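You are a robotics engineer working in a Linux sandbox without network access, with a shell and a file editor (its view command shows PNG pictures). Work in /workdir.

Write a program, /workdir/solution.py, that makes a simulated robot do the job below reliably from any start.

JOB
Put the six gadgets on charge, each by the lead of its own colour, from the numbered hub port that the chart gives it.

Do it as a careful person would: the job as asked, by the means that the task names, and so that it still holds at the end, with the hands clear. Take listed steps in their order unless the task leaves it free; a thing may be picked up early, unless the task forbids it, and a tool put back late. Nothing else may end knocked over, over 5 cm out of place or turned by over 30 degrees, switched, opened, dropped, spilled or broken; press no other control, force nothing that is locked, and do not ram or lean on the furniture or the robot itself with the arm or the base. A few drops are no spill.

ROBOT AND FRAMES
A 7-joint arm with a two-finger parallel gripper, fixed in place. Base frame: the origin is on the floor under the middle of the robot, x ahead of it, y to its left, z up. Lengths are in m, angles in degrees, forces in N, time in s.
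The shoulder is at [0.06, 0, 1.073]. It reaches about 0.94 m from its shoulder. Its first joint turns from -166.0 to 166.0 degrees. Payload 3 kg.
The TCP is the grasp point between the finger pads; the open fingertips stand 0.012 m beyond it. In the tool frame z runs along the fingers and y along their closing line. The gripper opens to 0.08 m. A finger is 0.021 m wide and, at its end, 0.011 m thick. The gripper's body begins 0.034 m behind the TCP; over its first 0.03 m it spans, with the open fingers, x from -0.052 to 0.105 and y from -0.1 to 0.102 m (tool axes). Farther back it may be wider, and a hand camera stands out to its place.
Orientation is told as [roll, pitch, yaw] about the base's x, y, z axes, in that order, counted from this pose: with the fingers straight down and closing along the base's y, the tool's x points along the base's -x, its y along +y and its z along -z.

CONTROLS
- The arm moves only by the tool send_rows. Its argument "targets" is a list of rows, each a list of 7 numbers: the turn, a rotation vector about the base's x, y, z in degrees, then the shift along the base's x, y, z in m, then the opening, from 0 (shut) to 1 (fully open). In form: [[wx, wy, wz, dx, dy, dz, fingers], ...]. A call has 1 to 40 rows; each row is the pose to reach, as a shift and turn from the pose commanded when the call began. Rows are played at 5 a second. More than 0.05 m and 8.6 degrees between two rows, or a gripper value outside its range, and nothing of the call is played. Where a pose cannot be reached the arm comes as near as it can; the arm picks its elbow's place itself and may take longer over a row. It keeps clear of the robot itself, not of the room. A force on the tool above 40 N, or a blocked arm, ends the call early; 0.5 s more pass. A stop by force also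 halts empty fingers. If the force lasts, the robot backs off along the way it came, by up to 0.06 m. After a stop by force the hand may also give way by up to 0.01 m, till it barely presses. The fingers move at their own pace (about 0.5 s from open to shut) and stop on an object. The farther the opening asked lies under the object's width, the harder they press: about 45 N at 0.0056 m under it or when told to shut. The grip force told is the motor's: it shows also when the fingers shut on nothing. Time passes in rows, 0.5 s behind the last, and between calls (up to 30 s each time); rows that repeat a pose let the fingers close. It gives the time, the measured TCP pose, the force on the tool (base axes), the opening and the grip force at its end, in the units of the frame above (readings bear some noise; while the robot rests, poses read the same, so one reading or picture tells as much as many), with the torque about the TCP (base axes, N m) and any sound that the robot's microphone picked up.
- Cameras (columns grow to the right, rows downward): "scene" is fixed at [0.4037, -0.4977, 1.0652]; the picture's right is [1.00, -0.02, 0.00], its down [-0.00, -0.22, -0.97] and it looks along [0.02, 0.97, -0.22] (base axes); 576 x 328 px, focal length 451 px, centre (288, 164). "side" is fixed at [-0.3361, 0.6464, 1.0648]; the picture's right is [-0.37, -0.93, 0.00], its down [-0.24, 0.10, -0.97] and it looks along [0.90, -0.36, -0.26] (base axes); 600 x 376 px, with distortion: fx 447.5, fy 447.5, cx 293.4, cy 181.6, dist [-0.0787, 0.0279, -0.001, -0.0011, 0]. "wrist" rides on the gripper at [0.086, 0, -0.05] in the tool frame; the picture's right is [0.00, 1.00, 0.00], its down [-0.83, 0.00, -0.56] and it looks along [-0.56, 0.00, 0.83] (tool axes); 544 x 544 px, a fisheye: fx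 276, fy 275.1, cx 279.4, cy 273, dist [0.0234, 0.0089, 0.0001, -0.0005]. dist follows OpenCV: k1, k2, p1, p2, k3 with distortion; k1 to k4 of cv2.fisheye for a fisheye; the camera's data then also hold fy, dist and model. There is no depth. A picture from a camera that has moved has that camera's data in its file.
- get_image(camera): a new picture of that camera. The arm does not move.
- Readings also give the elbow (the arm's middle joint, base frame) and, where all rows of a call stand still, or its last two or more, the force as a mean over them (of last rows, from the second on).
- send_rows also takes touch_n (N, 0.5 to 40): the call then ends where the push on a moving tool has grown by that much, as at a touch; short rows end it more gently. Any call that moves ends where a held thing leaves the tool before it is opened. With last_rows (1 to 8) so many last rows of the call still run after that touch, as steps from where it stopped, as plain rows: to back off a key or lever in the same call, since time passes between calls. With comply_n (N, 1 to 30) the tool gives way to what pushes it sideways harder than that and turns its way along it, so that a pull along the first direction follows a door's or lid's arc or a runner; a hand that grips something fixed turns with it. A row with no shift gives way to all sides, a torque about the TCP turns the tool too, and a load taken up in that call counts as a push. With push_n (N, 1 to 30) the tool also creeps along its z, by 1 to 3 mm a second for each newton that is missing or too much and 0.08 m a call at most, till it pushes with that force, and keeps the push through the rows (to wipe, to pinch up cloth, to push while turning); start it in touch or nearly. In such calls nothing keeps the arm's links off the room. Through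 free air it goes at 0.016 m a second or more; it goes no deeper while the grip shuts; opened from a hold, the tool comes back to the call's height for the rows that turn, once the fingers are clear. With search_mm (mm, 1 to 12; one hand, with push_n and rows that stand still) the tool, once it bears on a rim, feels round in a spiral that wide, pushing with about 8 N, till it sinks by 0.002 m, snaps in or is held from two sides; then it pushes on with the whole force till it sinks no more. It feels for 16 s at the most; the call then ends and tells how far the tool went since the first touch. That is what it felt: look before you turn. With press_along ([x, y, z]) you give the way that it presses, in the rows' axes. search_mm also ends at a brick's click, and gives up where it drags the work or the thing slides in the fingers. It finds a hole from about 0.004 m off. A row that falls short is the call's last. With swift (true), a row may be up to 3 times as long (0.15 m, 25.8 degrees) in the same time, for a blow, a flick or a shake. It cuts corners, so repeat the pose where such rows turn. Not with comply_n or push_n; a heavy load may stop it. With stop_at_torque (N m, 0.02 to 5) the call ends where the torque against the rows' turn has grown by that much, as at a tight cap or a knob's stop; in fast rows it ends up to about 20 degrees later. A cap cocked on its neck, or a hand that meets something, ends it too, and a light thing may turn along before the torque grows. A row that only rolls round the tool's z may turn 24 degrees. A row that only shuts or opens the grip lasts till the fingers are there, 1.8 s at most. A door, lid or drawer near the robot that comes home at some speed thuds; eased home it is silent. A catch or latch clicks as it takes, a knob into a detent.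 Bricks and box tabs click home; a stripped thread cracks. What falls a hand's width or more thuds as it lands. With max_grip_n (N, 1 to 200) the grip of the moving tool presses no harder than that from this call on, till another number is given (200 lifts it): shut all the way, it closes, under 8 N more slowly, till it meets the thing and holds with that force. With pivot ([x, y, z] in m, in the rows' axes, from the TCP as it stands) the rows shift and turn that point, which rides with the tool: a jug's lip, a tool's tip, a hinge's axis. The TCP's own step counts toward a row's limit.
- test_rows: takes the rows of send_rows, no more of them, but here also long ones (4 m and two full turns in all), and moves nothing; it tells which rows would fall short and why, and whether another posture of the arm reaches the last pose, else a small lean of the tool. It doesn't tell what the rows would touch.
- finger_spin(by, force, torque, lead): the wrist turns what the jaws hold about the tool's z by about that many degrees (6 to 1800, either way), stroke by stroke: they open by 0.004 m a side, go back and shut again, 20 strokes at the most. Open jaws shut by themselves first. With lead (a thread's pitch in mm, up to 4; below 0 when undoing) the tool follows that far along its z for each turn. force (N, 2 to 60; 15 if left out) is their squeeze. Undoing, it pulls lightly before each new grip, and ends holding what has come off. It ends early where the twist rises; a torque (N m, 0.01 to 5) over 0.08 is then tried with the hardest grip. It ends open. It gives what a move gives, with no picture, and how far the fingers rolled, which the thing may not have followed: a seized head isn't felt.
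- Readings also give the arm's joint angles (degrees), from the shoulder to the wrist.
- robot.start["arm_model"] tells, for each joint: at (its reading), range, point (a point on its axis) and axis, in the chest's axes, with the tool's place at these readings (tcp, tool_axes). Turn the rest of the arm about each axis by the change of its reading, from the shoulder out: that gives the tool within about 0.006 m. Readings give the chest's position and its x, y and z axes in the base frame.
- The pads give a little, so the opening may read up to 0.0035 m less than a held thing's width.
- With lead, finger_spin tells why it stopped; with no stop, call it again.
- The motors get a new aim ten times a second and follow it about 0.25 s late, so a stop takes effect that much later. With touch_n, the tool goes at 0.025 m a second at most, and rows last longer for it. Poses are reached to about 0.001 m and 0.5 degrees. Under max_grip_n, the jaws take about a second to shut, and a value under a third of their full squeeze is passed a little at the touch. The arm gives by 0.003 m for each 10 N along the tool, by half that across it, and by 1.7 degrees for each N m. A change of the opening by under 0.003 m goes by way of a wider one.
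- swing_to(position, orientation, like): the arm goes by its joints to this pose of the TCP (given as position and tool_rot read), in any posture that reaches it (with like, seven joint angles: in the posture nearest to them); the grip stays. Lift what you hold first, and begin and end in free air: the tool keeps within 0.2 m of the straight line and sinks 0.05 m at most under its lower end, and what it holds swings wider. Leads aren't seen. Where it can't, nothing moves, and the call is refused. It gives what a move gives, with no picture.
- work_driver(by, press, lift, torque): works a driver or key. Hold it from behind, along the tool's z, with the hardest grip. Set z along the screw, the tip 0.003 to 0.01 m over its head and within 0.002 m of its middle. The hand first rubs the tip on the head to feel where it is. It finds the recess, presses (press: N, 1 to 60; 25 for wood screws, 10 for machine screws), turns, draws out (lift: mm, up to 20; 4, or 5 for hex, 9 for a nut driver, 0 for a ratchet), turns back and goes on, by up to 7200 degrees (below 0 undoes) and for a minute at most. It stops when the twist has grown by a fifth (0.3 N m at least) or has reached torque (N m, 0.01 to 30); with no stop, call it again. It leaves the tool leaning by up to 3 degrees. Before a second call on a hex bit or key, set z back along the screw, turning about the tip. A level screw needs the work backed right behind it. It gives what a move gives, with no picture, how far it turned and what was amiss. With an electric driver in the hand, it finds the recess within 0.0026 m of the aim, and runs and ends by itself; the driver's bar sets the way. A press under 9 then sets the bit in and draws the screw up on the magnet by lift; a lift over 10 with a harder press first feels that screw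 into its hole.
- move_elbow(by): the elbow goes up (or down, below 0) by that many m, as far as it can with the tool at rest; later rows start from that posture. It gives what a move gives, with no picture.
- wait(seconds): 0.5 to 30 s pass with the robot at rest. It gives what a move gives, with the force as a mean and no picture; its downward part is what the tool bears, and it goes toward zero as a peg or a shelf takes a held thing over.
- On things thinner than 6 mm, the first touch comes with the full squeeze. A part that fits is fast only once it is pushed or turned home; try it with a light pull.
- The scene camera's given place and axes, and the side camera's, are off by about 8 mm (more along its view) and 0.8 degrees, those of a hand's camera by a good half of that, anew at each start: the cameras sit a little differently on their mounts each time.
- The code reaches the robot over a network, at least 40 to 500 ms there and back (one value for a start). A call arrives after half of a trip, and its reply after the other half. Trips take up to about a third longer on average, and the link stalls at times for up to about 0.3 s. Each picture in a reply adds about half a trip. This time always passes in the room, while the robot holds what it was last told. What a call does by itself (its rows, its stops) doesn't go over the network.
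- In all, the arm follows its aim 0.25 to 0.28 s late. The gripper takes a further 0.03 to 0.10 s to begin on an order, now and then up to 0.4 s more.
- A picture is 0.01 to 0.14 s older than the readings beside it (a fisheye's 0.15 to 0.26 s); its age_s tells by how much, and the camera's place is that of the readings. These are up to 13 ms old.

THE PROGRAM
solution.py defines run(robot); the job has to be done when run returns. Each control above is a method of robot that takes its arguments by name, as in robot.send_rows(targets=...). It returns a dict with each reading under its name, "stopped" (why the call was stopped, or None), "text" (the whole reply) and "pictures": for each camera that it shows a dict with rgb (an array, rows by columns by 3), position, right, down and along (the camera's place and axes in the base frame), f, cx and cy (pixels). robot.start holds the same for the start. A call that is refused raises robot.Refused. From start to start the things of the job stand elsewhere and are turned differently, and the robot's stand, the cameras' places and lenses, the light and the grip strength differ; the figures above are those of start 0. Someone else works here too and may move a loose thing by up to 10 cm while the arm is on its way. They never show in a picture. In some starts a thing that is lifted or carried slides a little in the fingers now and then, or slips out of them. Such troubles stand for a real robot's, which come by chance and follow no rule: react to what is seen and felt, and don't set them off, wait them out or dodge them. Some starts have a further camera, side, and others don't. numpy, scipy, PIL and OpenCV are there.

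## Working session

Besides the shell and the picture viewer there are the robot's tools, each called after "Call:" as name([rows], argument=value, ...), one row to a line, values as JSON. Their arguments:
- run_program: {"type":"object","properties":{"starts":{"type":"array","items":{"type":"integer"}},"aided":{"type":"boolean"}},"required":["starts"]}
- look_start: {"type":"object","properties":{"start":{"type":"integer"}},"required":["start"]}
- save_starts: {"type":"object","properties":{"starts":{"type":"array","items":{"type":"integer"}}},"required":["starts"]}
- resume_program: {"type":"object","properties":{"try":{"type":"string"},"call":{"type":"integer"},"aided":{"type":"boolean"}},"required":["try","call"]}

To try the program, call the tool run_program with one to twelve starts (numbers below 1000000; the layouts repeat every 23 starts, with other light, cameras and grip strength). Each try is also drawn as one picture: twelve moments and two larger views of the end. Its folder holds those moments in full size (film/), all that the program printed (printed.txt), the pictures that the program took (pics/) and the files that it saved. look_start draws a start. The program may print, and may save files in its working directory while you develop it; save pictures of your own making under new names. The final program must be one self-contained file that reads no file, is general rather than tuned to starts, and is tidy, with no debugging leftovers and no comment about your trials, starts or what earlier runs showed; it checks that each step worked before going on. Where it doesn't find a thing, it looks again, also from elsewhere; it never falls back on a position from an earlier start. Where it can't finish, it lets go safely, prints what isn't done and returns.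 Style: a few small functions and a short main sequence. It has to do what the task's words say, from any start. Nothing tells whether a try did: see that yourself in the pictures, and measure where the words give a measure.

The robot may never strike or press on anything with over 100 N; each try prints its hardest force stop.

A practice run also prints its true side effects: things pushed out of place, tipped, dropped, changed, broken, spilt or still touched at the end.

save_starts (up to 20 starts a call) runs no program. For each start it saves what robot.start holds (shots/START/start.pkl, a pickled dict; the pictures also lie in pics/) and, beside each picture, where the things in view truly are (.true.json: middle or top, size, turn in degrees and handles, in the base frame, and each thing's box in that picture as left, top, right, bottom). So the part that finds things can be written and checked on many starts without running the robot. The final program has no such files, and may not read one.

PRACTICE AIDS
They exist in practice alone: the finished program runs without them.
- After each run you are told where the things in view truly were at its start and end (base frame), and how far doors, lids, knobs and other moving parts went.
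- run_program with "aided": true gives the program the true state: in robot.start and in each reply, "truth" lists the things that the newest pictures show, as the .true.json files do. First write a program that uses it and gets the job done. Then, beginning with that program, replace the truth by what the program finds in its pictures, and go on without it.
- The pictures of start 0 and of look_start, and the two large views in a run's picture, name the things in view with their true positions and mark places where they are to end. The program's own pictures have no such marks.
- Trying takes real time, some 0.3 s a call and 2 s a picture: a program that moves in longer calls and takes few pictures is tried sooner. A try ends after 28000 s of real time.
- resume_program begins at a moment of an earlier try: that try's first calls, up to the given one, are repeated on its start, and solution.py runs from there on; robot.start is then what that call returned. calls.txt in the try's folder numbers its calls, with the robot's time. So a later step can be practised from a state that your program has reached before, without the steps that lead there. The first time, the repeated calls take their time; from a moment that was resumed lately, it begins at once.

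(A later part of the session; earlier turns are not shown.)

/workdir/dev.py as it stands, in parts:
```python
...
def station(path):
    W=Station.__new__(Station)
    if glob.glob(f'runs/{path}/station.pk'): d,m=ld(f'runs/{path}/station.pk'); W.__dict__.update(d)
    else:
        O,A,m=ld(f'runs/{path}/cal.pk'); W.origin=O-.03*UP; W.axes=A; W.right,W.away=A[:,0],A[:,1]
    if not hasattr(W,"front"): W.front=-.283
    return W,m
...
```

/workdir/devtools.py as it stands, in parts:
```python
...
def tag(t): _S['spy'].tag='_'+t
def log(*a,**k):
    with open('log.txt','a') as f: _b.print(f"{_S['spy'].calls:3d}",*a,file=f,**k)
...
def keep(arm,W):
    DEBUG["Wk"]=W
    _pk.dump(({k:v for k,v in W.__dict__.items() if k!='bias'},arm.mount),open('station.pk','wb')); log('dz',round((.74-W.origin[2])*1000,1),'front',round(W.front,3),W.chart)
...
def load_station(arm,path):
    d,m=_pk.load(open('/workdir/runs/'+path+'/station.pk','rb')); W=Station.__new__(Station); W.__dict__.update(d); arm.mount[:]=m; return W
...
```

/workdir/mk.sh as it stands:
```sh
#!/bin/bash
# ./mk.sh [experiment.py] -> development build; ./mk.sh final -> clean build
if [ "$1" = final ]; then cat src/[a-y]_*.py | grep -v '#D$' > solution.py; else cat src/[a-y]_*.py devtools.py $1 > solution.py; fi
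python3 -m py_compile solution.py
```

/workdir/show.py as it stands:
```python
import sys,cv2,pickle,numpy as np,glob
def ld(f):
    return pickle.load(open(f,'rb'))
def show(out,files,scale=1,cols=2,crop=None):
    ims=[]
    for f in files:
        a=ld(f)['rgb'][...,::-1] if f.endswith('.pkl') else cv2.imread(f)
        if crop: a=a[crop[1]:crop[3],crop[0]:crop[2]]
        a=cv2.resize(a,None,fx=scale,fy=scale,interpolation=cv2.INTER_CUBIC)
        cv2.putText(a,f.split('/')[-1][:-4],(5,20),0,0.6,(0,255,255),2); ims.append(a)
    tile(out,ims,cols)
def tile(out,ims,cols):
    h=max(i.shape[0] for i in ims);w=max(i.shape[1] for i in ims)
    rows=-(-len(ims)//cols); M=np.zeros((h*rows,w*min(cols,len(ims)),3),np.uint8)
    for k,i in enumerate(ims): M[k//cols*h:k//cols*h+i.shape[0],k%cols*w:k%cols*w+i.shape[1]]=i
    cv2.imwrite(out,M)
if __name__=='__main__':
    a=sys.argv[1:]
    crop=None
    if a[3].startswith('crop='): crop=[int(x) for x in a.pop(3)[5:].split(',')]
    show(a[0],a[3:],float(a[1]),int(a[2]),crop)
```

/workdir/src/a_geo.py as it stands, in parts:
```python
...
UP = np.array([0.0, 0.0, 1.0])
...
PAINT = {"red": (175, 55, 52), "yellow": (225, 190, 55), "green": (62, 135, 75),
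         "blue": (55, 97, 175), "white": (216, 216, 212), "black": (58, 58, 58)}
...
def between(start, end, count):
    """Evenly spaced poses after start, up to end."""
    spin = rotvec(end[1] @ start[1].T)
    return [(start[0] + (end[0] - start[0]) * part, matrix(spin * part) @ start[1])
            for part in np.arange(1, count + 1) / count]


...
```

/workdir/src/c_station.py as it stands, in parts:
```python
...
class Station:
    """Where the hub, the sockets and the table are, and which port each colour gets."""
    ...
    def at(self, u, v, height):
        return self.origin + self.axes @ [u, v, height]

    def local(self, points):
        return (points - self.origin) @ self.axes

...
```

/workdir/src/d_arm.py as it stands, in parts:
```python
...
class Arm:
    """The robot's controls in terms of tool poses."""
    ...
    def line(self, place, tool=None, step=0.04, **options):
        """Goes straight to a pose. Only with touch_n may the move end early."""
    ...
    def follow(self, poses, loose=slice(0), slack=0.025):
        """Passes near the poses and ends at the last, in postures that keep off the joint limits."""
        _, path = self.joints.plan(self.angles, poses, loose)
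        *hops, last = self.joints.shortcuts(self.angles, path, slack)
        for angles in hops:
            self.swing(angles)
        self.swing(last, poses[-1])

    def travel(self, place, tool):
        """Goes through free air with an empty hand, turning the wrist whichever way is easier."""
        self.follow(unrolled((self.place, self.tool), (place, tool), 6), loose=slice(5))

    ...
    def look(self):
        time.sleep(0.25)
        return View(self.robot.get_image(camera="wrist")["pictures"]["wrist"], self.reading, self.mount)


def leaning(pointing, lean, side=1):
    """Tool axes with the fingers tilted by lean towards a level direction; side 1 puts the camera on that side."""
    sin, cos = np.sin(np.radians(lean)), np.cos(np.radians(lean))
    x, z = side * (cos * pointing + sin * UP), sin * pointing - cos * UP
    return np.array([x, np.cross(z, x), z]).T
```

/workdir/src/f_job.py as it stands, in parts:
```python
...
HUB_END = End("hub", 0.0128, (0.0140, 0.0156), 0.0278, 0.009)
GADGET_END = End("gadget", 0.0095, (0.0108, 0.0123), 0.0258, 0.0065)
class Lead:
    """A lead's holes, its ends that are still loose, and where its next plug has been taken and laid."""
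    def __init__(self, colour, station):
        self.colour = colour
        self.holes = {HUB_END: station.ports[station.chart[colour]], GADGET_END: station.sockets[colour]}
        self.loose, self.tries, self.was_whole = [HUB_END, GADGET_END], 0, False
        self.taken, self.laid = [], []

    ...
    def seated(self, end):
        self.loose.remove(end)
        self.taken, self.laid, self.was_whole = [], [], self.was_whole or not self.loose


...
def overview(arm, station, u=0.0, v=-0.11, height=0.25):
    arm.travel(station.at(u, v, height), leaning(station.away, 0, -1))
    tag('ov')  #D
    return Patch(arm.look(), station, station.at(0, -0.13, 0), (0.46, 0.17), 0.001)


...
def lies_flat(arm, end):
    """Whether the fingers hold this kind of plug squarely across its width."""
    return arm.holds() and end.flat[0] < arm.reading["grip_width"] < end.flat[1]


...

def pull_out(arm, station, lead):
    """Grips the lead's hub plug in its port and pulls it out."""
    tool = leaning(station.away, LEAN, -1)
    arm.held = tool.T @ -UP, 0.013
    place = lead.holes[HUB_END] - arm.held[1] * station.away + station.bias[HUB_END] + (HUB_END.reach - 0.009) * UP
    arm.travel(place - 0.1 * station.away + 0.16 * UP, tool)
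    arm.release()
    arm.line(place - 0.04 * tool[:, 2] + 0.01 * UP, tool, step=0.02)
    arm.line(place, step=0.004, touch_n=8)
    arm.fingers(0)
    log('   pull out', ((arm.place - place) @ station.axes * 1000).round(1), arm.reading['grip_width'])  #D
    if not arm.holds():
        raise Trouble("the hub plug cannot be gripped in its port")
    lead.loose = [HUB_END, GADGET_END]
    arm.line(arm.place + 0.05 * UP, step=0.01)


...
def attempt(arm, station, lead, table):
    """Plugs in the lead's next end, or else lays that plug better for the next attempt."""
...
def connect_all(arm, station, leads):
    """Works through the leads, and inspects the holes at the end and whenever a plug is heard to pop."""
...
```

View /workdir/runs/033_start4601/film.png

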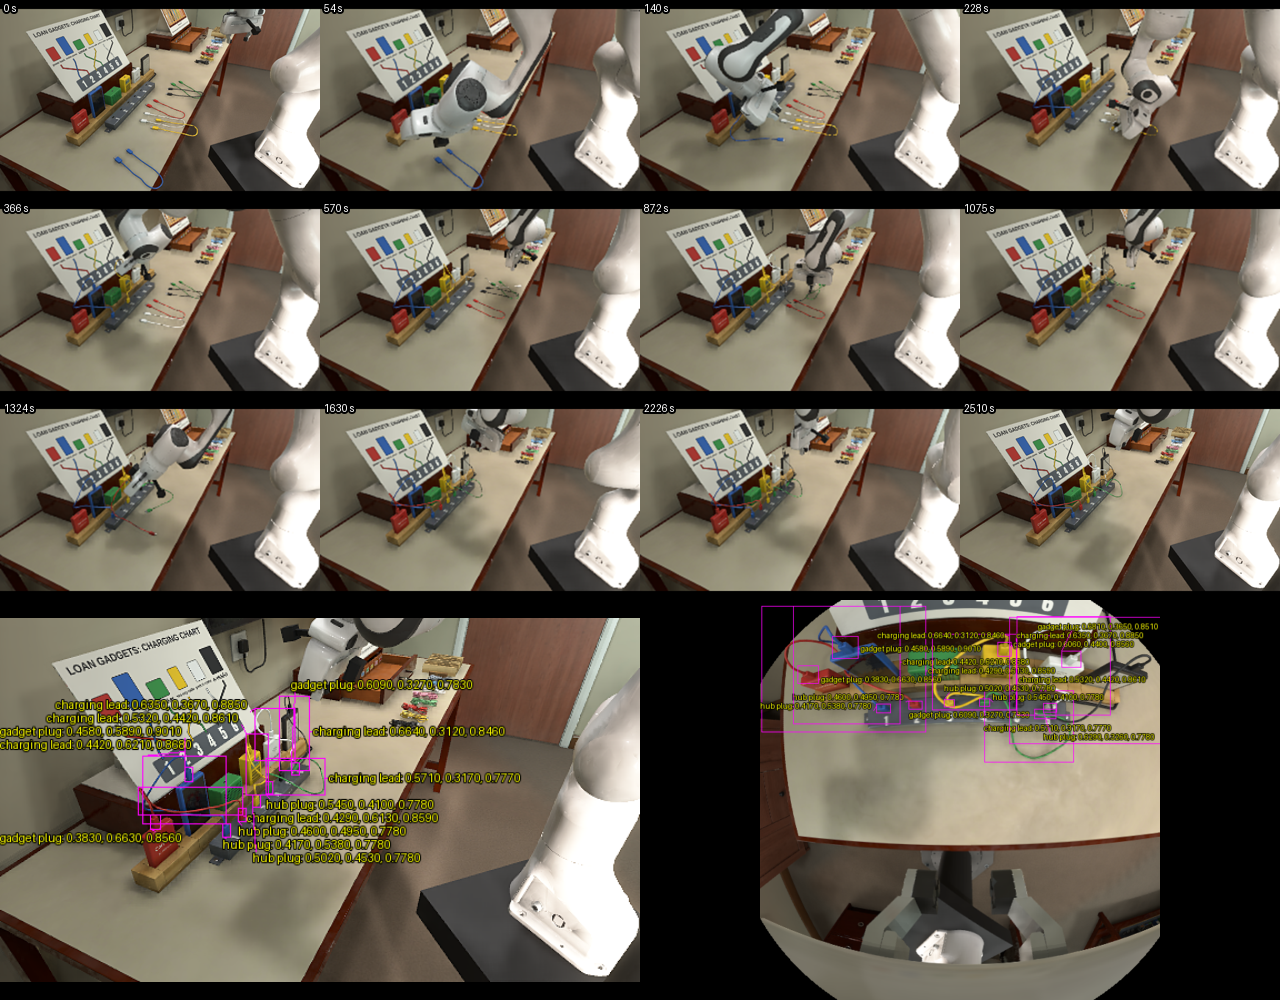

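```bash
cd /workdir; p=runs/033_start4601/pics; python3 show.py v/a.png 0.75 4 $p/{520,544,568,596,624,656,693,724,763,803,865,1222}_wrist.png
```

```text
(no output)
```

View /workdir/v/a.png

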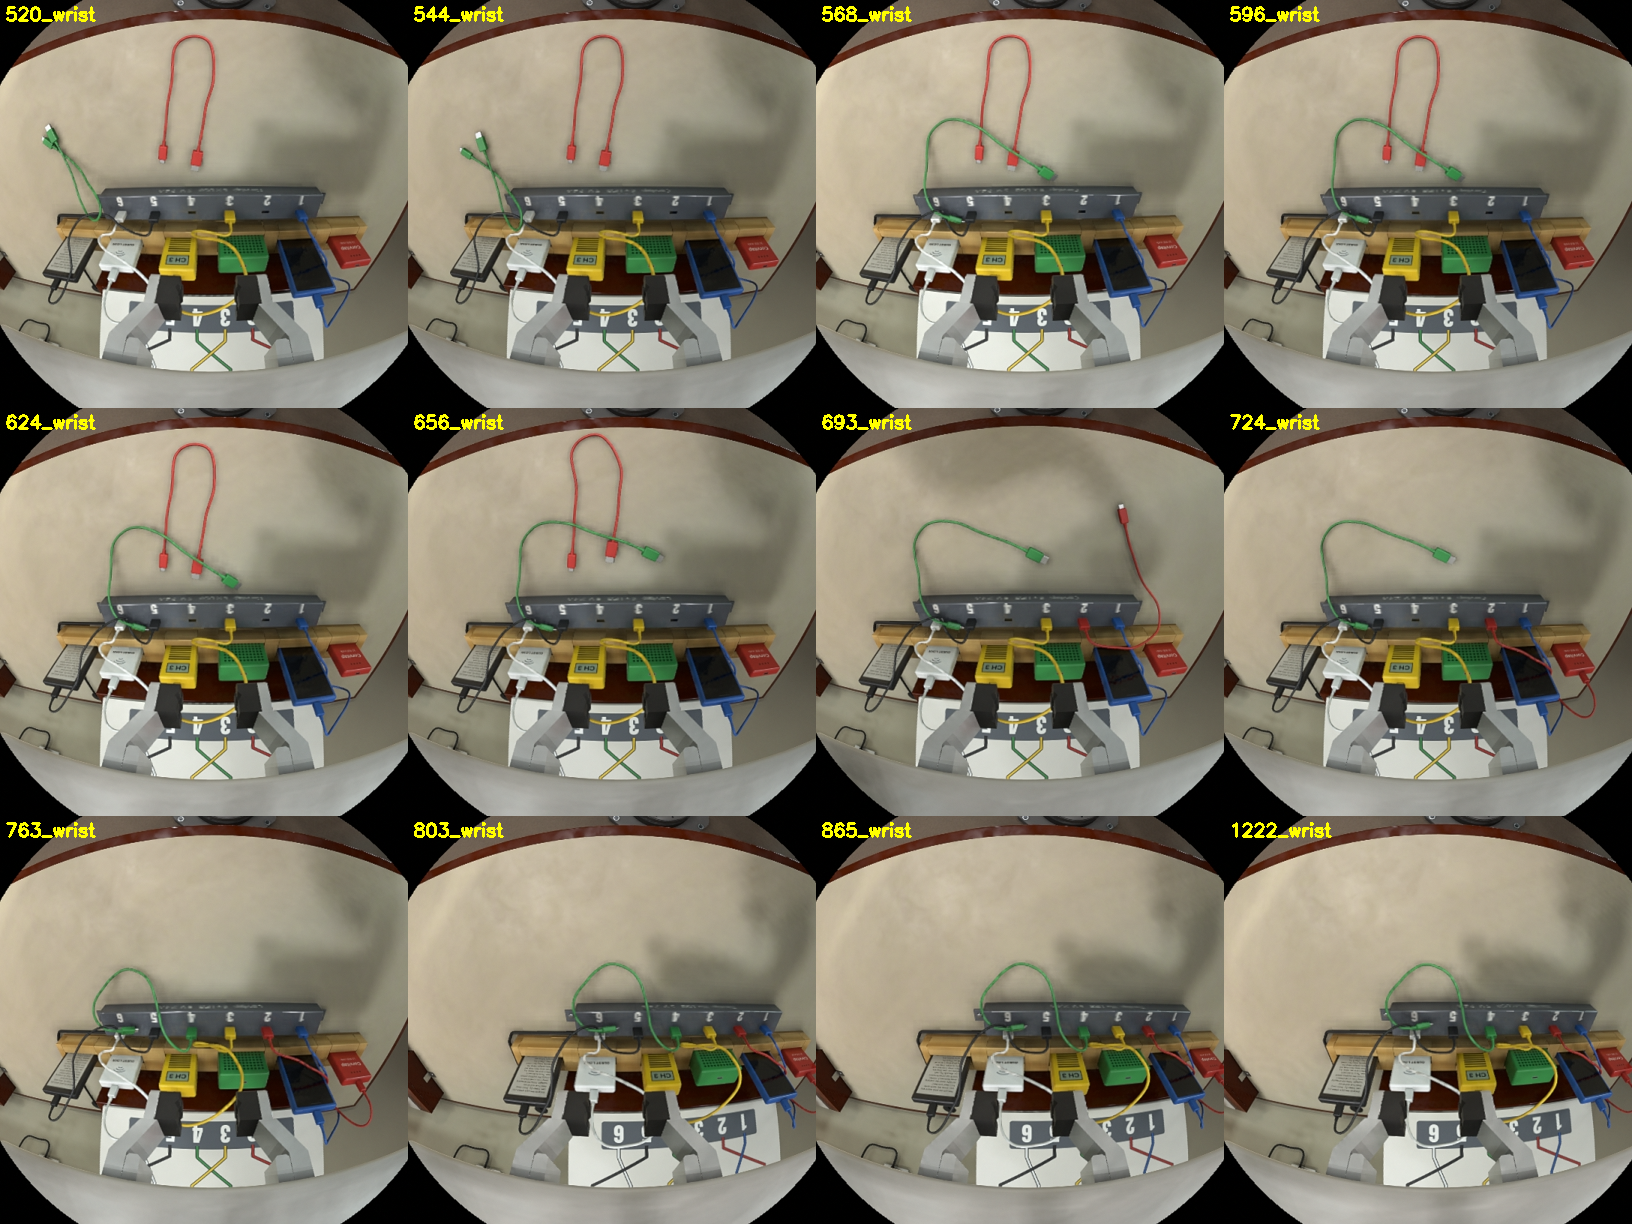

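```bash
cd /workdir; p=runs/033_start4601/pics; python3 show.py v/a.png 1 3 crop=0,0,544,400 $p/{328,376,406,446,462,520}_wrist.png;  python3 show.py v/b.png 3 3 crop=40,200,220,340 $p/{520,544,568,724,763}_wrist.png $p/1059_wrist.png; python3 - <<'E'
import cv2,numpy as np
a=cv2.imread('/workdir/v/a.png');b=cv2.imread('/workdir/v/b.png'); b=cv2.copyMakeBorder(b,0,0,0,a.shape[1]-b.shape[1],0); cv2.imwrite('/workdir/v/a.png',np.vstack([a,b]))
E
```

```text
(no output)
```

View /workdir/v/a.png

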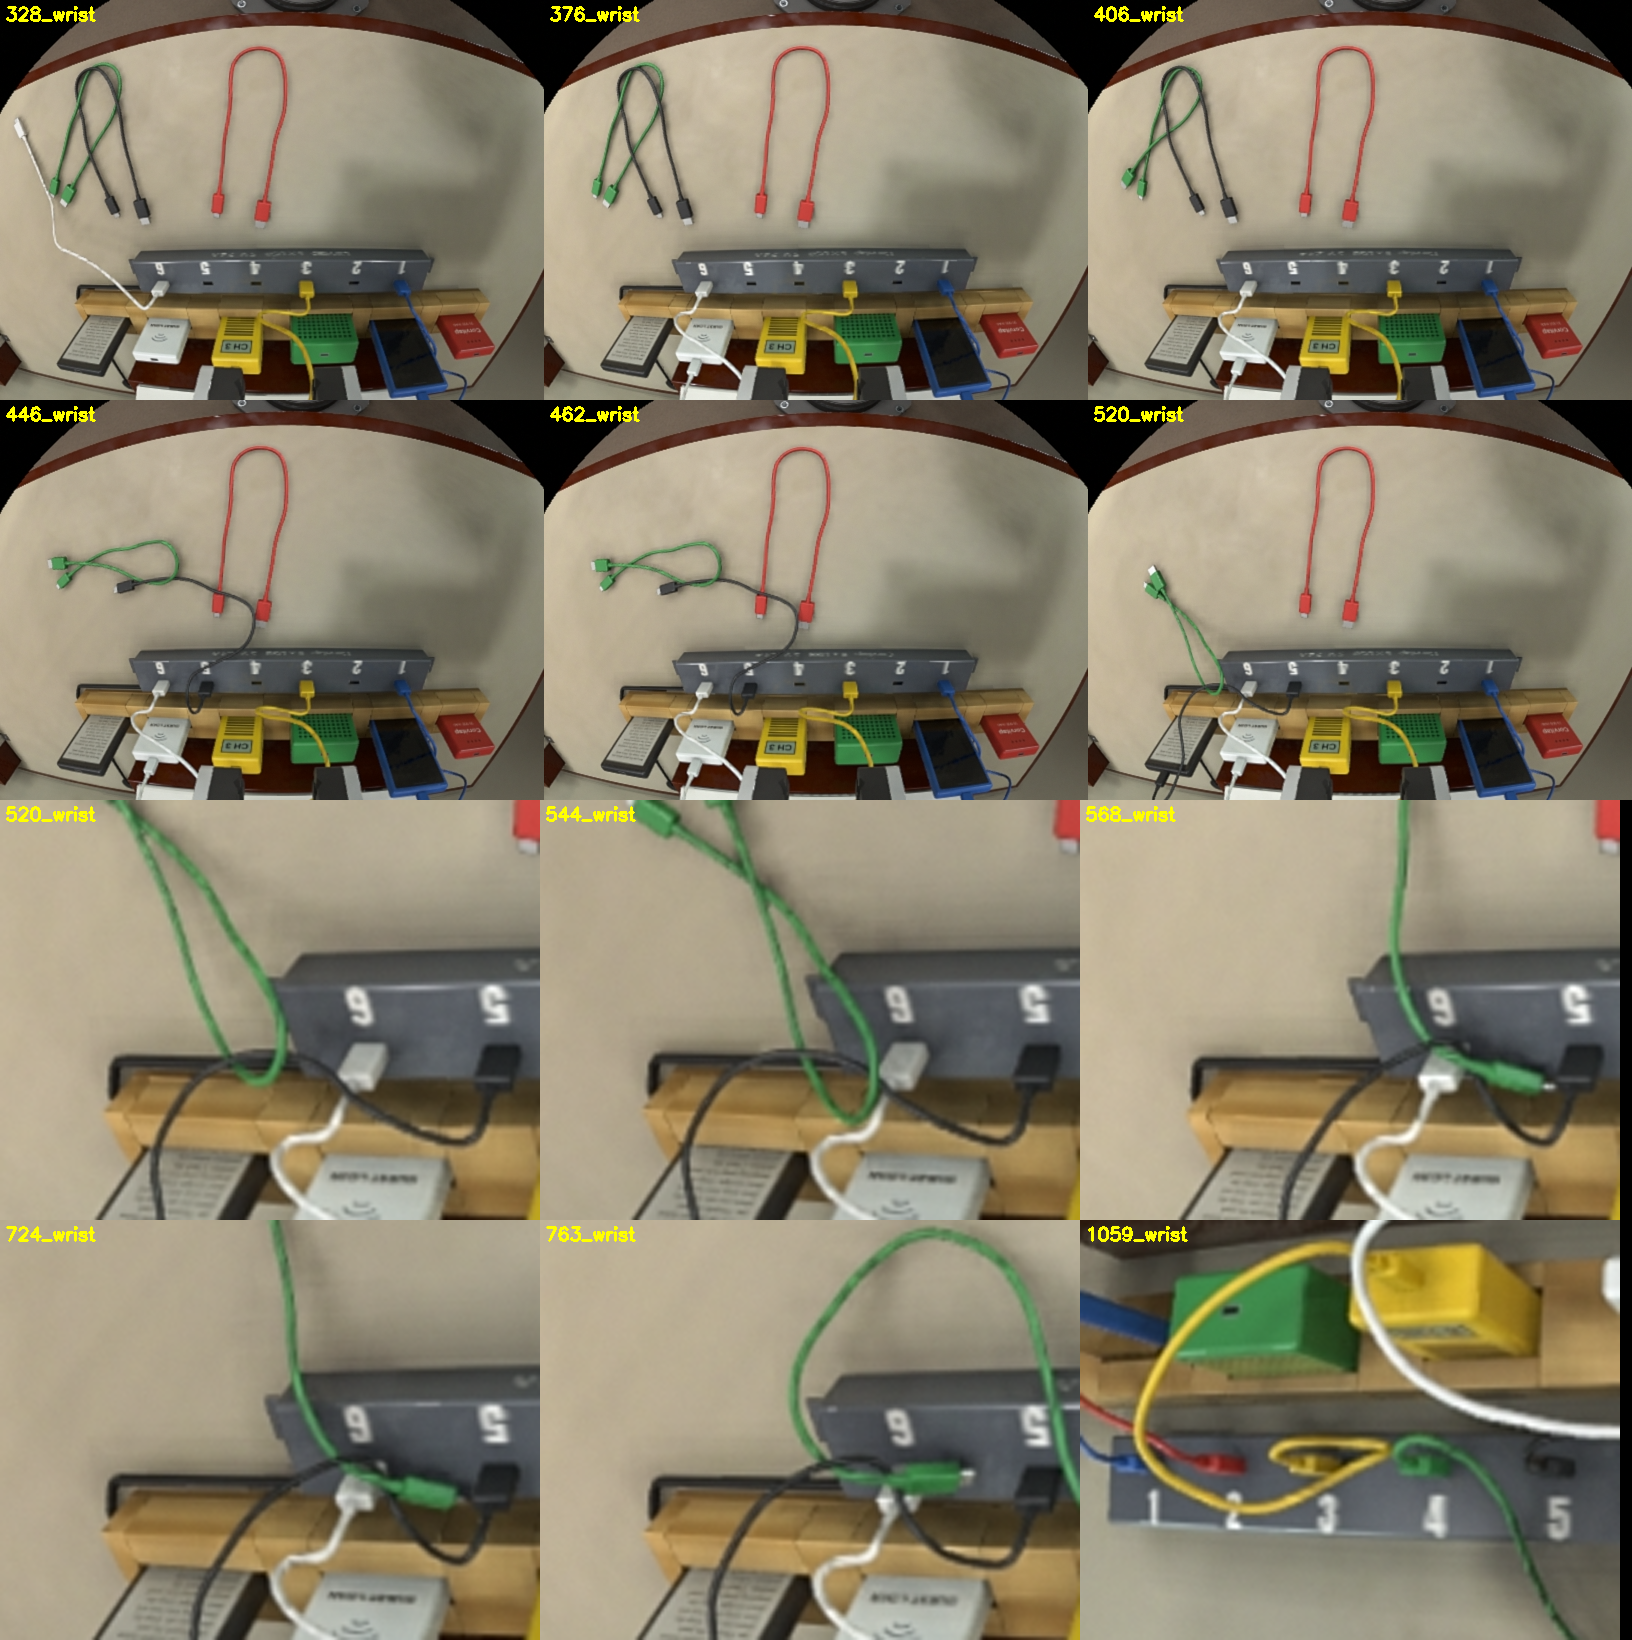

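```bash
cd /workdir; python3 - <<'E'
def rep(p,a,b):
    s=open(p).read(); assert s.count(a)==1,(s.count(a),a); open(p,'w').write(s.replace(a,b))
f='src/f_job.py'
rep(f,'''        self.loose, self.tries, self.was_whole = [HUB_END, GADGET_END], 0, False
''','''        self.loose, self.tries, self.pulls, self.was_whole = [HUB_END, GADGET_END], 0, 0, False
''')
rep(f,'''    lead.loose = [HUB_END, GADGET_END]
    arm.line(arm.place + 0.05 * UP, step=0.01)
''','''    lead.loose, lead.pulls = [HUB_END, GADGET_END], lead.pulls + 1
    arm.line(arm.place + 0.05 * UP, step=0.01)


def unhook(arm, station, side):
    """Draws the held lead far up and to one side, gently, in case its other end is caught on something."""
    arm.follow(between((arm.place, arm.tool), (station.at(0.1 * side, -0.16, 0.3), arm.tool), 4))
    arm.line(station.at(0.2 * side, -0.2, 0.55), step=0.005, touch_n=5)
    log('   unhook', side, (station.local(arm.place) * 1000).round(), arm.reading['ft_force'], bool(arm.reading['stopped']))  #D
''')
rep(f,'''    pull_out(arm, station, lead)
    return lies_flat(arm, HUB_END)
''','''    pull_out(arm, station, lead)
    if lead.pulls > 1:
        unhook(arm, station, lead.pulls % 3 - 1)
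    return lies_flat(arm, HUB_END)
''')
E
cat > exp.py <<'E'
def experiment(robot):
    arm=Arm(robot); keep(arm,Station(arm))
E
./mk.sh exp.py; grep -n get_image runs/033_start4601/calls.txt | awk '{print $1}' | cut -d: -f2 | tr '\n' ' ' | cut -c1-900; echo; ls runs/033_start4601/pics | grep "wrist.png" | cut -d_ -f1 | sort -n | tr '\n' ' ' | cut -c1-900
```

```text
2 4 6 10 12 14 16 21 23 25 61 63 65 94 96 98 132 134 136 152 154 156 193 195 197 231 233 235 260 262 264 282 284 286 289 292 294 296 327 329 331 356 358 360 394 396 398 409 411 413 465 467 469 488 490 492 511 513 515 517 519 521 523 525 527 529 531 533 538 540 542 544 546 548 550 552 554 556 558 560 565 567 569 571 573 596 598 600 632 634 636 662 664 666 700 702 705 707 739 741 743 747 750 753 758 760 763 765 799 801 803 807 810 813 818 820 823 825 859 861 863 867 870 873 878 880 883 885 917 919 921 925 928 931 936 938 941 943 975 977 979 983 986 989 994 996 999 1001 1033 1035 1037 1041 1044 1047 1052 1054 1057 1059 1091 1093 1095 1099 1102 1105 1110 1112 1115 1117 1149 1151 1153 1157 1160 1163 

000 002 005 007 012 015 017 020 027 029 032 079 082 084 120 122 124 164 167 169 187 189 191 232 234 236 273 276 278 304 307 309 328 330 332 335 338 341 343 376 378 380 406 408 410 446 448 450 462 464 466 520 523 525 544 546 548 568 570 572 574 576 578 580 583 585 587 589 591 596 598 600 602 604 606 608 610 612 615 617 619 624 626 628 630 632 656 658 660 693 695 697 724 726 728 763 765 768 770 803 805 807 811 814 817 823 825 828 830 865 867 869 873 876 879 884 886 889 891 926 928 930 934 937 940 945 947 950 952 985 987 989 993 996 999 1005 1007 1010 1012 1044 1046 1048 1053 1056 1059 1064 1066 1069 1071 1103 1106 1108 1112 1115 1118 1123 1125 1128 1130 1163 1165 1167 1171 1174 1177 1182 1184 1187 1189 1222 1224 1226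 1230 1233 1236 
```

Call:
run_program(starts=[4601], aided=true)

```text
start 4601: the program ran to its end; ended at 25 s after 16 calls; force stops 0; side effects: none; picture: runs/034_start4601/film.png
truly, at the start (base frame, m): charging lead middle [0.409, 0.28, 0.742]; hub plug middle [0.482, 0.361, 0.744], turned -57.0 degrees; gadget plug middle [0.51, 0.317, 0.744], turned -57.0 degrees; charging lead middle [0.133, 0.487, 0.742]; hub plug middle [0.213, 0.56, 0.744], turned -62.0 degrees; gadget plug middle [0.237, 0.514, 0.744], turned -62.0 degrees; charging lead middle [0.535, 0.115, 0.743]; hub plug middle [0.631, 0.169, 0.744], turned -69.0 degrees; gadget plug middle [0.639, 0.119, 0.744], turned -74.0 degrees; charging lead middle [0.285, 0.285, 0.743]; hub plug middle [0.324, 0.386, 0.744], turned -34.0 degrees; gadget plug middle [0.366, 0.356, 0.744], turned -35.0 degrees; charging lead middle [0.345, 0.317, 0.742]; hub plug middle [0.383, 0.418, 0.744], turned -35.0 degrees; gadget plug middle [0.426, 0.388, 0.744], turned -35.0 degrees; charging lead middle [0.515, 0.126, 0.744]
truly, at the end (base frame, m): charging lead middle [0.409, 0.28, 0.742]; hub plug middle [0.482, 0.361, 0.744], turned -57.0 degrees; gadget plug middle [0.51, 0.317, 0.744], turned -57.0 degrees; charging lead middle [0.133, 0.487, 0.742]; hub plug middle [0.213, 0.56, 0.744], turned -62.0 degrees; gadget plug middle [0.237, 0.514, 0.744], turned -62.0 degrees; charging lead middle [0.535, 0.115, 0.743]; hub plug middle [0.631, 0.169, 0.744], turned -69.0 degrees; gadget plug middle [0.639, 0.119, 0.744], turned -74.0 degrees; charging lead middle [0.285, 0.285, 0.743]; hub plug middle [0.324, 0.386, 0.744], turned -34.0 degrees; gadget plug middle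 [0.366, 0.356, 0.744], turned -35.0 degrees; charging lead middle [0.345, 0.317, 0.742]; hub plug middle [0.383, 0.418, 0.744], turned -35.0 degrees; gadget plug middle [0.426, 0.388, 0.744], turned -35.0 degrees; charging lead middle [0.515, 0.126, 0.744]
```

```bash
cd /workdir; cat > exp.py <<'E'
def experiment(robot):
    arm=Arm(robot); station=load_station(arm,'034_start4601'); station.bias=collections.defaultdict(lambda: np.zeros(3)); keep(arm,station)
    leads=[Lead(c,station) for c in PAINT]
    for l in leads:
        l.seated(HUB_END)
        if l.colour!='green': l.seated(GADGET_END)
        else: l.tries=10; l.pulls=1
    connect_all(arm,station,leads)
    arm.travel(station.at(0, -0.15, 0.32), leaning(station.away, 20)); tag('end'); arm.look(); log([(l.colour,len(l.loose)) for l in leads])
E
./mk.sh exp.py
```

```text
(no output)
```

Call:
resume_program(try="033_start4601", call=699, aided=true)

```text
start 4601: the program ran to its end; ended at 2225 s after 340 calls; force stops 0; side effects: none; picture: runs/035_start4601/film.png
truly, at the start (base frame, m): charging lead middle [0.409, 0.28, 0.742]; hub plug middle [0.482, 0.361, 0.744], turned -57.0 degrees; gadget plug middle [0.51, 0.317, 0.744], turned -57.0 degrees; charging lead middle [0.133, 0.487, 0.742]; hub plug middle [0.213, 0.56, 0.744], turned -62.0 degrees; gadget plug middle [0.237, 0.514, 0.744], turned -62.0 degrees; charging lead middle [0.535, 0.115, 0.743]; hub plug middle [0.631, 0.169, 0.744], turned -69.0 degrees; gadget plug middle [0.639, 0.119, 0.744], turned -74.0 degrees; charging lead middle [0.285, 0.285, 0.743]; hub plug middle [0.324, 0.386, 0.744], turned -34.0 degrees; gadget plug middle [0.366, 0.356, 0.744], turned -35.0 degrees; charging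 lead middle [0.345, 0.317, 0.742]; hub plug middle [0.383, 0.418, 0.744], turned -35.0 degrees; gadget plug middle [0.426, 0.388, 0.744], turned -35.0 degrees; charging lead middle [0.515, 0.126, 0.744]
truly, at the end (base frame, m): charging lead middle [0.431, 0.612, 0.861]; hub plug middle [0.46, 0.495, 0.778], turned 136.0 degrees; gadget plug middle [0.384, 0.665, 0.856], turned 135.0 degrees; charging lead middle [0.443, 0.62, 0.867]; hub plug middle [0.417, 0.537, 0.778], turned 135.0 degrees; gadget plug middle [0.458, 0.588, 0.901], turned 135.0 degrees; charging lead middle [0.579, 0.288, 0.762]; hub plug middle [0.476, 0.296, 0.746], turned 79.0 degrees; gadget plug middle [0.483, 0.273, 0.744], turned 104.0 degrees; charging lead middle [0.531, 0.44, 0.869]; hub plug middle [0.502, 0.453, 0.778], turned 135.0 degrees; gadget plug middle [0.606, 0.44, 0.856], turned -42.0 degrees; charging lead middle [0.635, 0.367, 0.883]; hub plug middle [0.629, 0.325, 0.778], turned 135.0 degrees; gadget plug middle [0.681, 0.366, 0.851], turned -45.0 degrees; charging lead middle [0.673, 0.305, 0.842]
```

```bash
cd /workdir; grep -v "pair\|tap \[" runs/035_start4601/log.txt | cut -c1-150 | head -50; f=$(ls runs/035_start4601/*_ov.pkl | head -1); python3 show.py v/a.png 1 2 $f runs/035_start4601/*_end.pkl
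```

```text
  0 dz -0.1 front -0.284 {'blue': 0, 'red': 1, 'yellow': 2, 'green': 3, 'black': 4, 'white': 5}
  1     UNLIKE [ 72.   2. -30. 129.   1.  49.  -4.] [ 56.   2. -14. 129.   1.  49.  -3.]
  2 == green gadget 11 t 1494.1
  2   see ['(273,-119) d-63 w14 s0.78', '(245,-106) d-35 w10 s0.78']
  6   plug (273,-118) d-61 w15 s0.89 lift 0.0 clutter 0.22 | [5. 1. 1.] yaw -61 tilt 87
 11     down 0 1.3
 14     press (0.0155, 4.1) 2.3 [1.0, -0.5, 4.5] | [5. 1. 1.] yaw -61 tilt 87
 15    took lean 45 skew 0 above 2.3 w 0.0144
 16    spot (175,-249) d-150 w0 s0.00 
 25 == green gadget 12 t 1545.4
 25   see ['(179,-253) d-151 w15 s0.79', '(224,-128) d-59 w11 s0.79']
 29   plug (178,-253) d-153 w14 s0.88 lift 0.6 clutter 0.31 | [ 4. -6. -1.] yaw 28 tilt 88
 36     press (0.0159, 5.0) 0.7 [-0.1, -0.6, 4.1] | [ 4. -6. -1.] yaw 28 tilt 88
 37    took lean 45 skew 0 above 0.7 w 0.0147
 38    spot (130,-249) d-158 w0 s0.00 
 46 == green gadget 13 t 1590.6
 46   see ['(135,-256) d-165 w14 s0.77', '(215,-155) d-85 w11 s0.80']
 50   plug (135,-256) d-165 w15 s0.88 lift 0.5 clutter 0.33 | [ 2. -5. -1.] yaw 15 tilt 89
 57     press (0.0158, 3.8) 0.9 [-0.8, -0.5, 4.5] | [ 2. -5. -1.] yaw 15 tilt 89
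 58    took lean 45 skew 0 above 0.9 w 0.0149
 59    spot (215,-220) d-140 w0 s0.00 
 67 == green gadget 14 t 1633.4
 67   see ['(219,-226) d-141 w14 s0.79', '(254,-164) d-81 w11 s0.79']
 71   plug (218,-226) d-141 w14 s0.87 lift 0.9 clutter 0.32 | [ 4. -4.  0.] yaw 39 tilt 87
 78     press (0.016, 1.3) 0.3 [-0.5, 0.3, 1.2] | [ 4. -4.  0.] yaw 39 tilt 87
 79    took lean 45 skew 0 above 0.3 w 0.0147
 80    spot (250,-190) d-131 w0 s0.00 
 88 == green gadget 15 t 1676.2
 88   see ['(257,-194) d-131 w14 s0.77', '(283,-167) d-85 w11 s0.79']
 92   plug (256,-194) d-131 w15 s0.84 lift 0.2 clutter 0.29 | [ 4. -4.  1.] yaw 50 tilt 87
 99     press (0.0158, 4.5) 1.1 [0.3, -1.0, 5.3] | [ 4. -4.  1.] yaw 50 tilt 87
100    took lean 45 skew 0 above 1.1 w 0.0147
101    spot (-100,-249) d152 w0 s0.00 
110 == green gadget 16 t 1724.9
110   see ['(-104,-257) d145 w14 s0.82', '(68,-214) d-109 w12 s0.72']
114   plug (-104,-257) d145 w14 s0.86 lift 0.0 clutter 0.32 | [-2. -5. -0.] yaw -35 tilt 90
121     press (0.0158, 3.5) 2.6 [-1.1, -0.1, 4.1] | [-2. -5. -0.] yaw -35 tilt 90
122    took lean 45 skew 0 above 2.6 w 0.0149
123    spot (-145,-220) d141 w0 s0.00 
131 == green gadget 17 t 1769.0
132     UNLIKE [ 39.  -2.   2. 141.   8.  26. -48.] [ 51.  -2. -10. 141.   8.  26. -48.]
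133     UNLIKE [ 41.  -2.   2. 146.  30.  12. -73.] [ 59.  -2. -16. 146.  27.  12. -71.]
134     UNLIKE [ 44.   1.   5. 145.  63.   1. -94.] [ 70.   1. -22. 145.  63.   1. -94.]
140    pull out [-0.2  0.9 -0.3] 0.0
140 !! green lead: the hub plug cannot be gripped in its port
146     UNLIKE [ 87.  -2. -44. 147.  30.  10. -72.] [ 73.  -1. -29. 147.  30.  10. -73.]
149 == green gadget 18 t 1810.8
151     UNLIKE [ 63.  -1. -20. 146.  27.  12. -65.] [ 79.  -2. -36. 146.  26.  12. -64.]
152     UNLIKE [ 66.   1. -17. 146.  58.   1. -83.] [ 91.   2. -43. 145.  60.   2. -84.]
158    pull out [-1.1 -0.1  1.5] 0.0001
```

View /workdir/v/a.png

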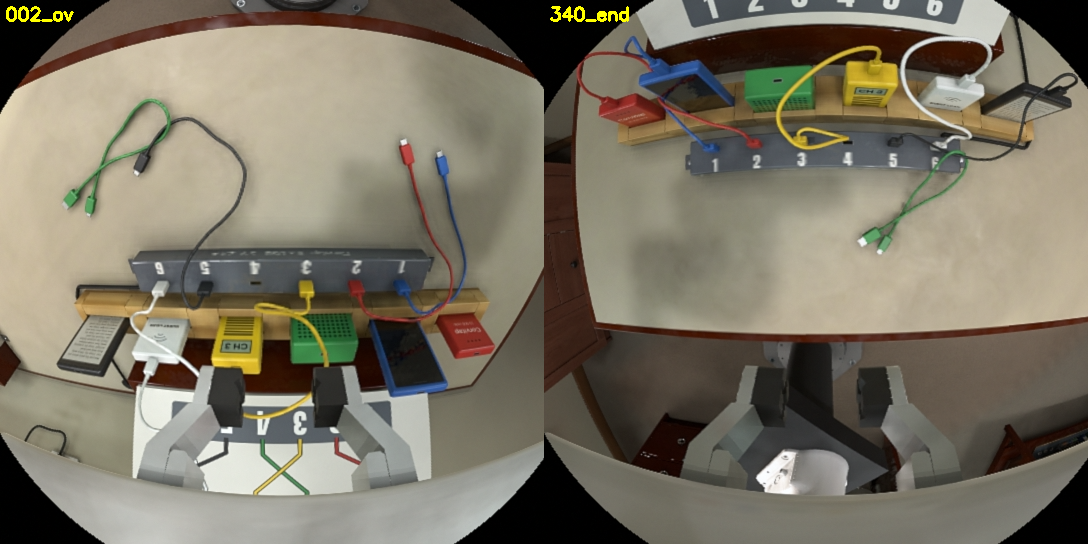

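```bash
cd /workdir; cat > exp.py <<'E'
def experiment(robot):
    arm=Arm(robot); station=load_station(arm,'034_start4601'); station.bias=collections.defaultdict(lambda: np.zeros(3)); keep(arm,station)
    leads=[Lead(c,station) for c in ('black','green')]
    leads[0].seated(HUB_END)
    connect_all(arm,station,leads)
    arm.travel(station.at(0, -0.15, 0.32), leaning(station.away, 20)); tag('end'); arm.look(); log([(l.colour,len(l.loose)) for l in leads])
E
./mk.sh exp.py
```

```text
(no output)
```

Call:
resume_program(try="033_start4601", call=699, aided=true)

```text
start 4601: the program ran to its end; ended at 1855 s after 173 calls; force stops 0; side effects: none; picture: runs/036_start4601/film.png
truly, at the start (base frame, m): charging lead middle [0.409, 0.28, 0.742]; hub plug middle [0.482, 0.361, 0.744], turned -57.0 degrees; gadget plug middle [0.51, 0.317, 0.744], turned -57.0 degrees; charging lead middle [0.133, 0.487, 0.742]; hub plug middle [0.213, 0.56, 0.744], turned -62.0 degrees; gadget plug middle [0.237, 0.514, 0.744], turned -62.0 degrees; charging lead middle [0.535, 0.115, 0.743]; hub plug middle [0.631, 0.169, 0.744], turned -69.0 degrees; gadget plug middle [0.639, 0.119, 0.744], turned -74.0 degrees; charging lead middle [0.285, 0.285, 0.743]; hub plug middle [0.324, 0.386, 0.744], turned -34.0 degrees; gadget plug middle [0.366, 0.356, 0.744], turned -35.0 degrees; charging lead middle [0.345, 0.317, 0.742]; hub plug middle [0.383, 0.418, 0.744], turned -35.0 degrees; gadget plug middle [0.426, 0.388, 0.744], turned -35.0 degrees; charging lead middle [0.515, 0.126, 0.744]
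truly, at the end (base frame, m): charging lead middle [0.385, 0.533, 0.784]; hub plug middle [0.46, 0.495, 0.778], turned 136.0 degrees; gadget plug middle [0.313, 0.418, 0.745], turned 159.0 degrees; charging lead middle [0.352, 0.575, 0.767]; hub plug middle [0.417, 0.537, 0.778], turned 135.0 degrees; gadget plug middle [0.285, 0.457, 0.744], turned 161.0 degrees; charging lead middle [0.494, 0.488, 0.83]; hub plug middle [0.544, 0.41, 0.778], turned 136.0 degrees; gadget plug middle [0.532, 0.514, 0.836], turned 135.0 degrees; charging lead middle [0.545, 0.464, 0.844]; hub plug middle [0.502, 0.453, 0.778], turned 135.0 degrees; gadget plug middle [0.606, 0.44, 0.856], turned -43.0 degrees; charging lead middle [0.638, 0.37, 0.882]; hub plug middle [0.63, 0.325, 0.778], turned 135.0 degrees; gadget plug middle [0.681, 0.366, 0.851], turned -44.0 degrees; charging lead middle [0.673, 0.299, 0.844]
```

```bash
cd /workdir; grep -v "pair\|tap \[" runs/036_start4601/log.txt | cut -c1-150 | head -70; python3 show.py v/a.png 0.75 4 crop=0,0,544,420 $(ls runs/036_start4601/*_ov.pkl) runs/036_start4601/*_end.pkl
```

```text
  0 dz -0.1 front -0.284 {'blue': 0, 'red': 1, 'yellow': 2, 'green': 3, 'black': 4, 'white': 5}
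  1     UNLIKE [ 72.   2. -30. 129.   1.  49.  -4.] [ 56.   2. -14. 129.   1.  49.  -3.]
  2 == black gadget 1 t 1494.1
  2   see ['(154,-150) d-41 w11 s0.82']
  6   plug (154,-149) d-41 w12 s0.81 lift 0.0 clutter 0.39 
 11     down 0 1.0
 14     press (0.0125, 4.7) 2.8 [2.3, -0.2, 5.0] 
 15    took lean 45 skew 0 above 2.6 w 0.0114
 22     above [ 0.5 -0.   9.7]  0.0114 0.8 
 29     push [-0.1  1.  -8.1] snap 0.0114 -0.2
 35 == green hub 1 t 1569.3
 35   see ['(263,-112) d-141 w16 s0.60', '(252,-92) d-97 w11 s0.59']
 39   plug (262,-113) d-137 w15 s0.67 lift 0.3 clutter 0.31 | [ 4. -5.  1.] yaw 46 tilt 80
 43     down 0 3.8
 46     down 22 -0.6
 50     press (0.0156, 5.0) 1.4 [1.3, -0.3, 4.0] | [-4. -1.  1.] yaw 46 tilt 84
 51    took lean 45 skew 6 above 1.3 w 0.0145
 52    spot (220,-120) d-122 w0 s0.00 
 60 == green hub 2 t 1618.0
 60   see ['(220,-119) d-149 w14 s0.73', '(248,-82) d-105 w11 s0.76']
 64   plug (218,-119) d-148 w15 s0.88 lift 0.9 clutter 0.33 | [ 4. -5.  0.] yaw 33 tilt 84
 68     down 0 3.1
 71     press (0.0158, 1.3) 5.0 [-0.1, 0.3, 2.9] | [ 4. -5.  0.] yaw 33 tilt 81
 72    took lean 45 skew 18 above 5.5 w 0.0148
 82     above [-0.5  0.6  9.4]  0.0148 0.1 | [-1.  2. 20.] yaw 1 tilt 5
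 93     push [ 1.  -1.  -3.3] snap 0.0148 -0.2
 99     UNLIKE [ 80.  -2. -36. 147.  29.  10. -73.] [ 68.  -1. -24. 147.  31.  10. -74.]
100     UNLIKE [ 76.  -2. -35. 142.   7.  25. -49.] [ 63.  -2. -22. 142.   8.  25. -50.]
101     UNLIKE [ 75.   2. -32. 129.   1.  49.  -3.] [ 62.   2. -19. 129.   1.  49.  -3.]
102 == green gadget 3 t 1707.1
102   see ['(7,-114) d-175 w8 s0.81']
106   plug (7,-116) d-175 w8 s0.86 lift 6.6 clutter 0.04 | [ 2. -4. -1.] yaw 59 tilt 69
111    took lean 0 skew 0 above 7.1 w 0.0069
112    spot (-100,-249) d152 w0 s0.00 
117    topple -1
122 == green gadget 4 t 1747.9
122   see ['(-100,-243) d169 w11 s0.79']
126   plug (-101,-242) d170 w11 s0.85 lift 0.1 clutter 0.17 | [ 0. -5. -0.] yaw -11 tilt 90
133     press (0.0126, 2.4) 0.6 [1.5, -1.0, 2.2] | [ 0. -5. -0.] yaw -11 tilt 90
134    took lean 45 skew 0 above 0.6 w 0.0112
141     above [ 1.1  0.6 11.8]  0.0112 -0.1 | [ 1. -0. 25.] yaw -0 tilt 1
148     push [ 0.2 -0.6 -5.7] snap 0.0112 1.6
165     UNLIKE [  59.   -1.  -13.  142.  -24.   -0. -161.] [  83.   -1.  -38.  142.  -26.   -0. -159.]
173 [('black', 0), ('green', 0)]
173 END t 1853.4
```

View /workdir/v/a.png

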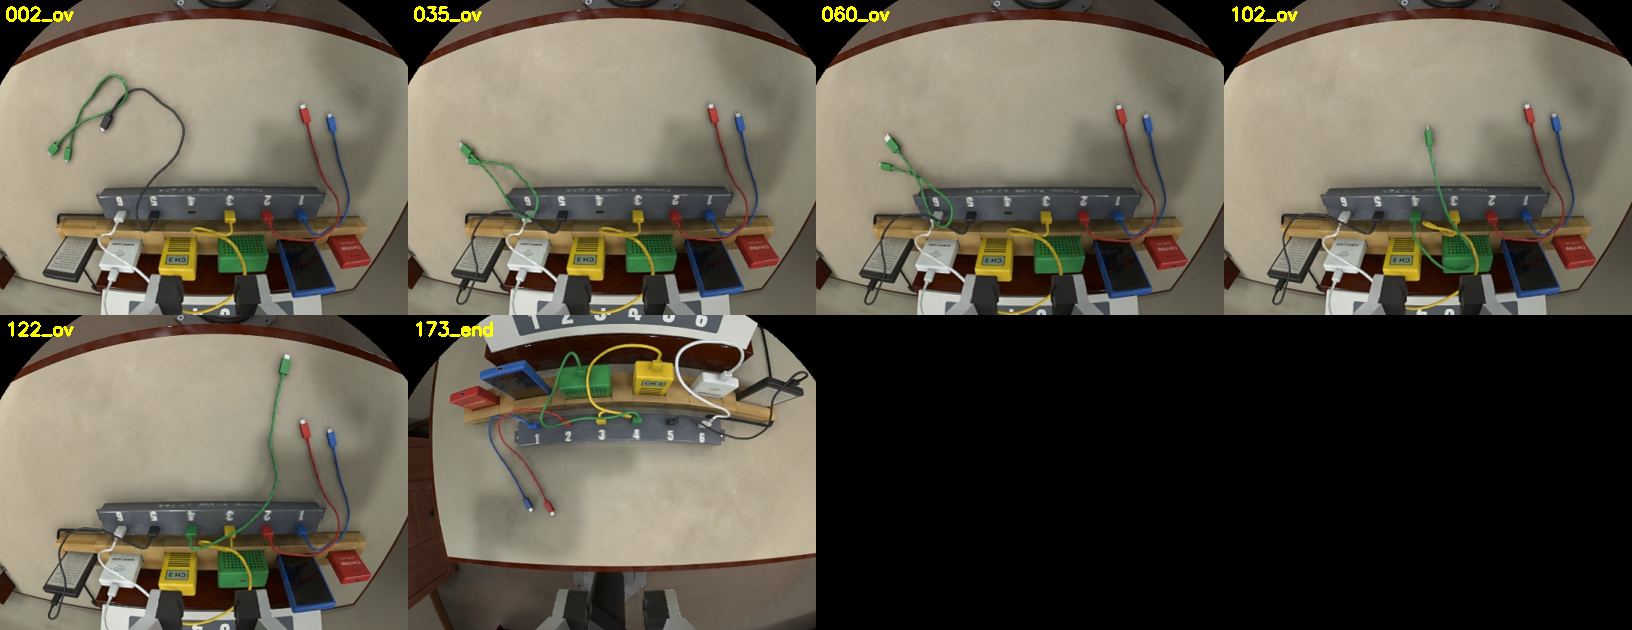

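```bash
cd /workdir; cat > exp.py <<'E'
def experiment(robot):
    arm=Arm(robot); station=Station(arm); keep(arm,station)
    lead=Lead(['blue','white','green','black'][START%4],station)
    for k in range(6):
        if len(lead.loose)==2: attempt(arm,station,lead,overview(arm,station))
    for k in range(3):
        lead.pulls=k+1; lead.taken=[np.zeros(3)]*6; log('== forced',k)
        attempt(arm,station,lead,overview(arm,station)); log([e.name for e in lead.loose])
    connect_all(arm,station,[lead]); log([e.name for e in lead.loose])
E
./mk.sh exp.py
```

```text
(no output)
```

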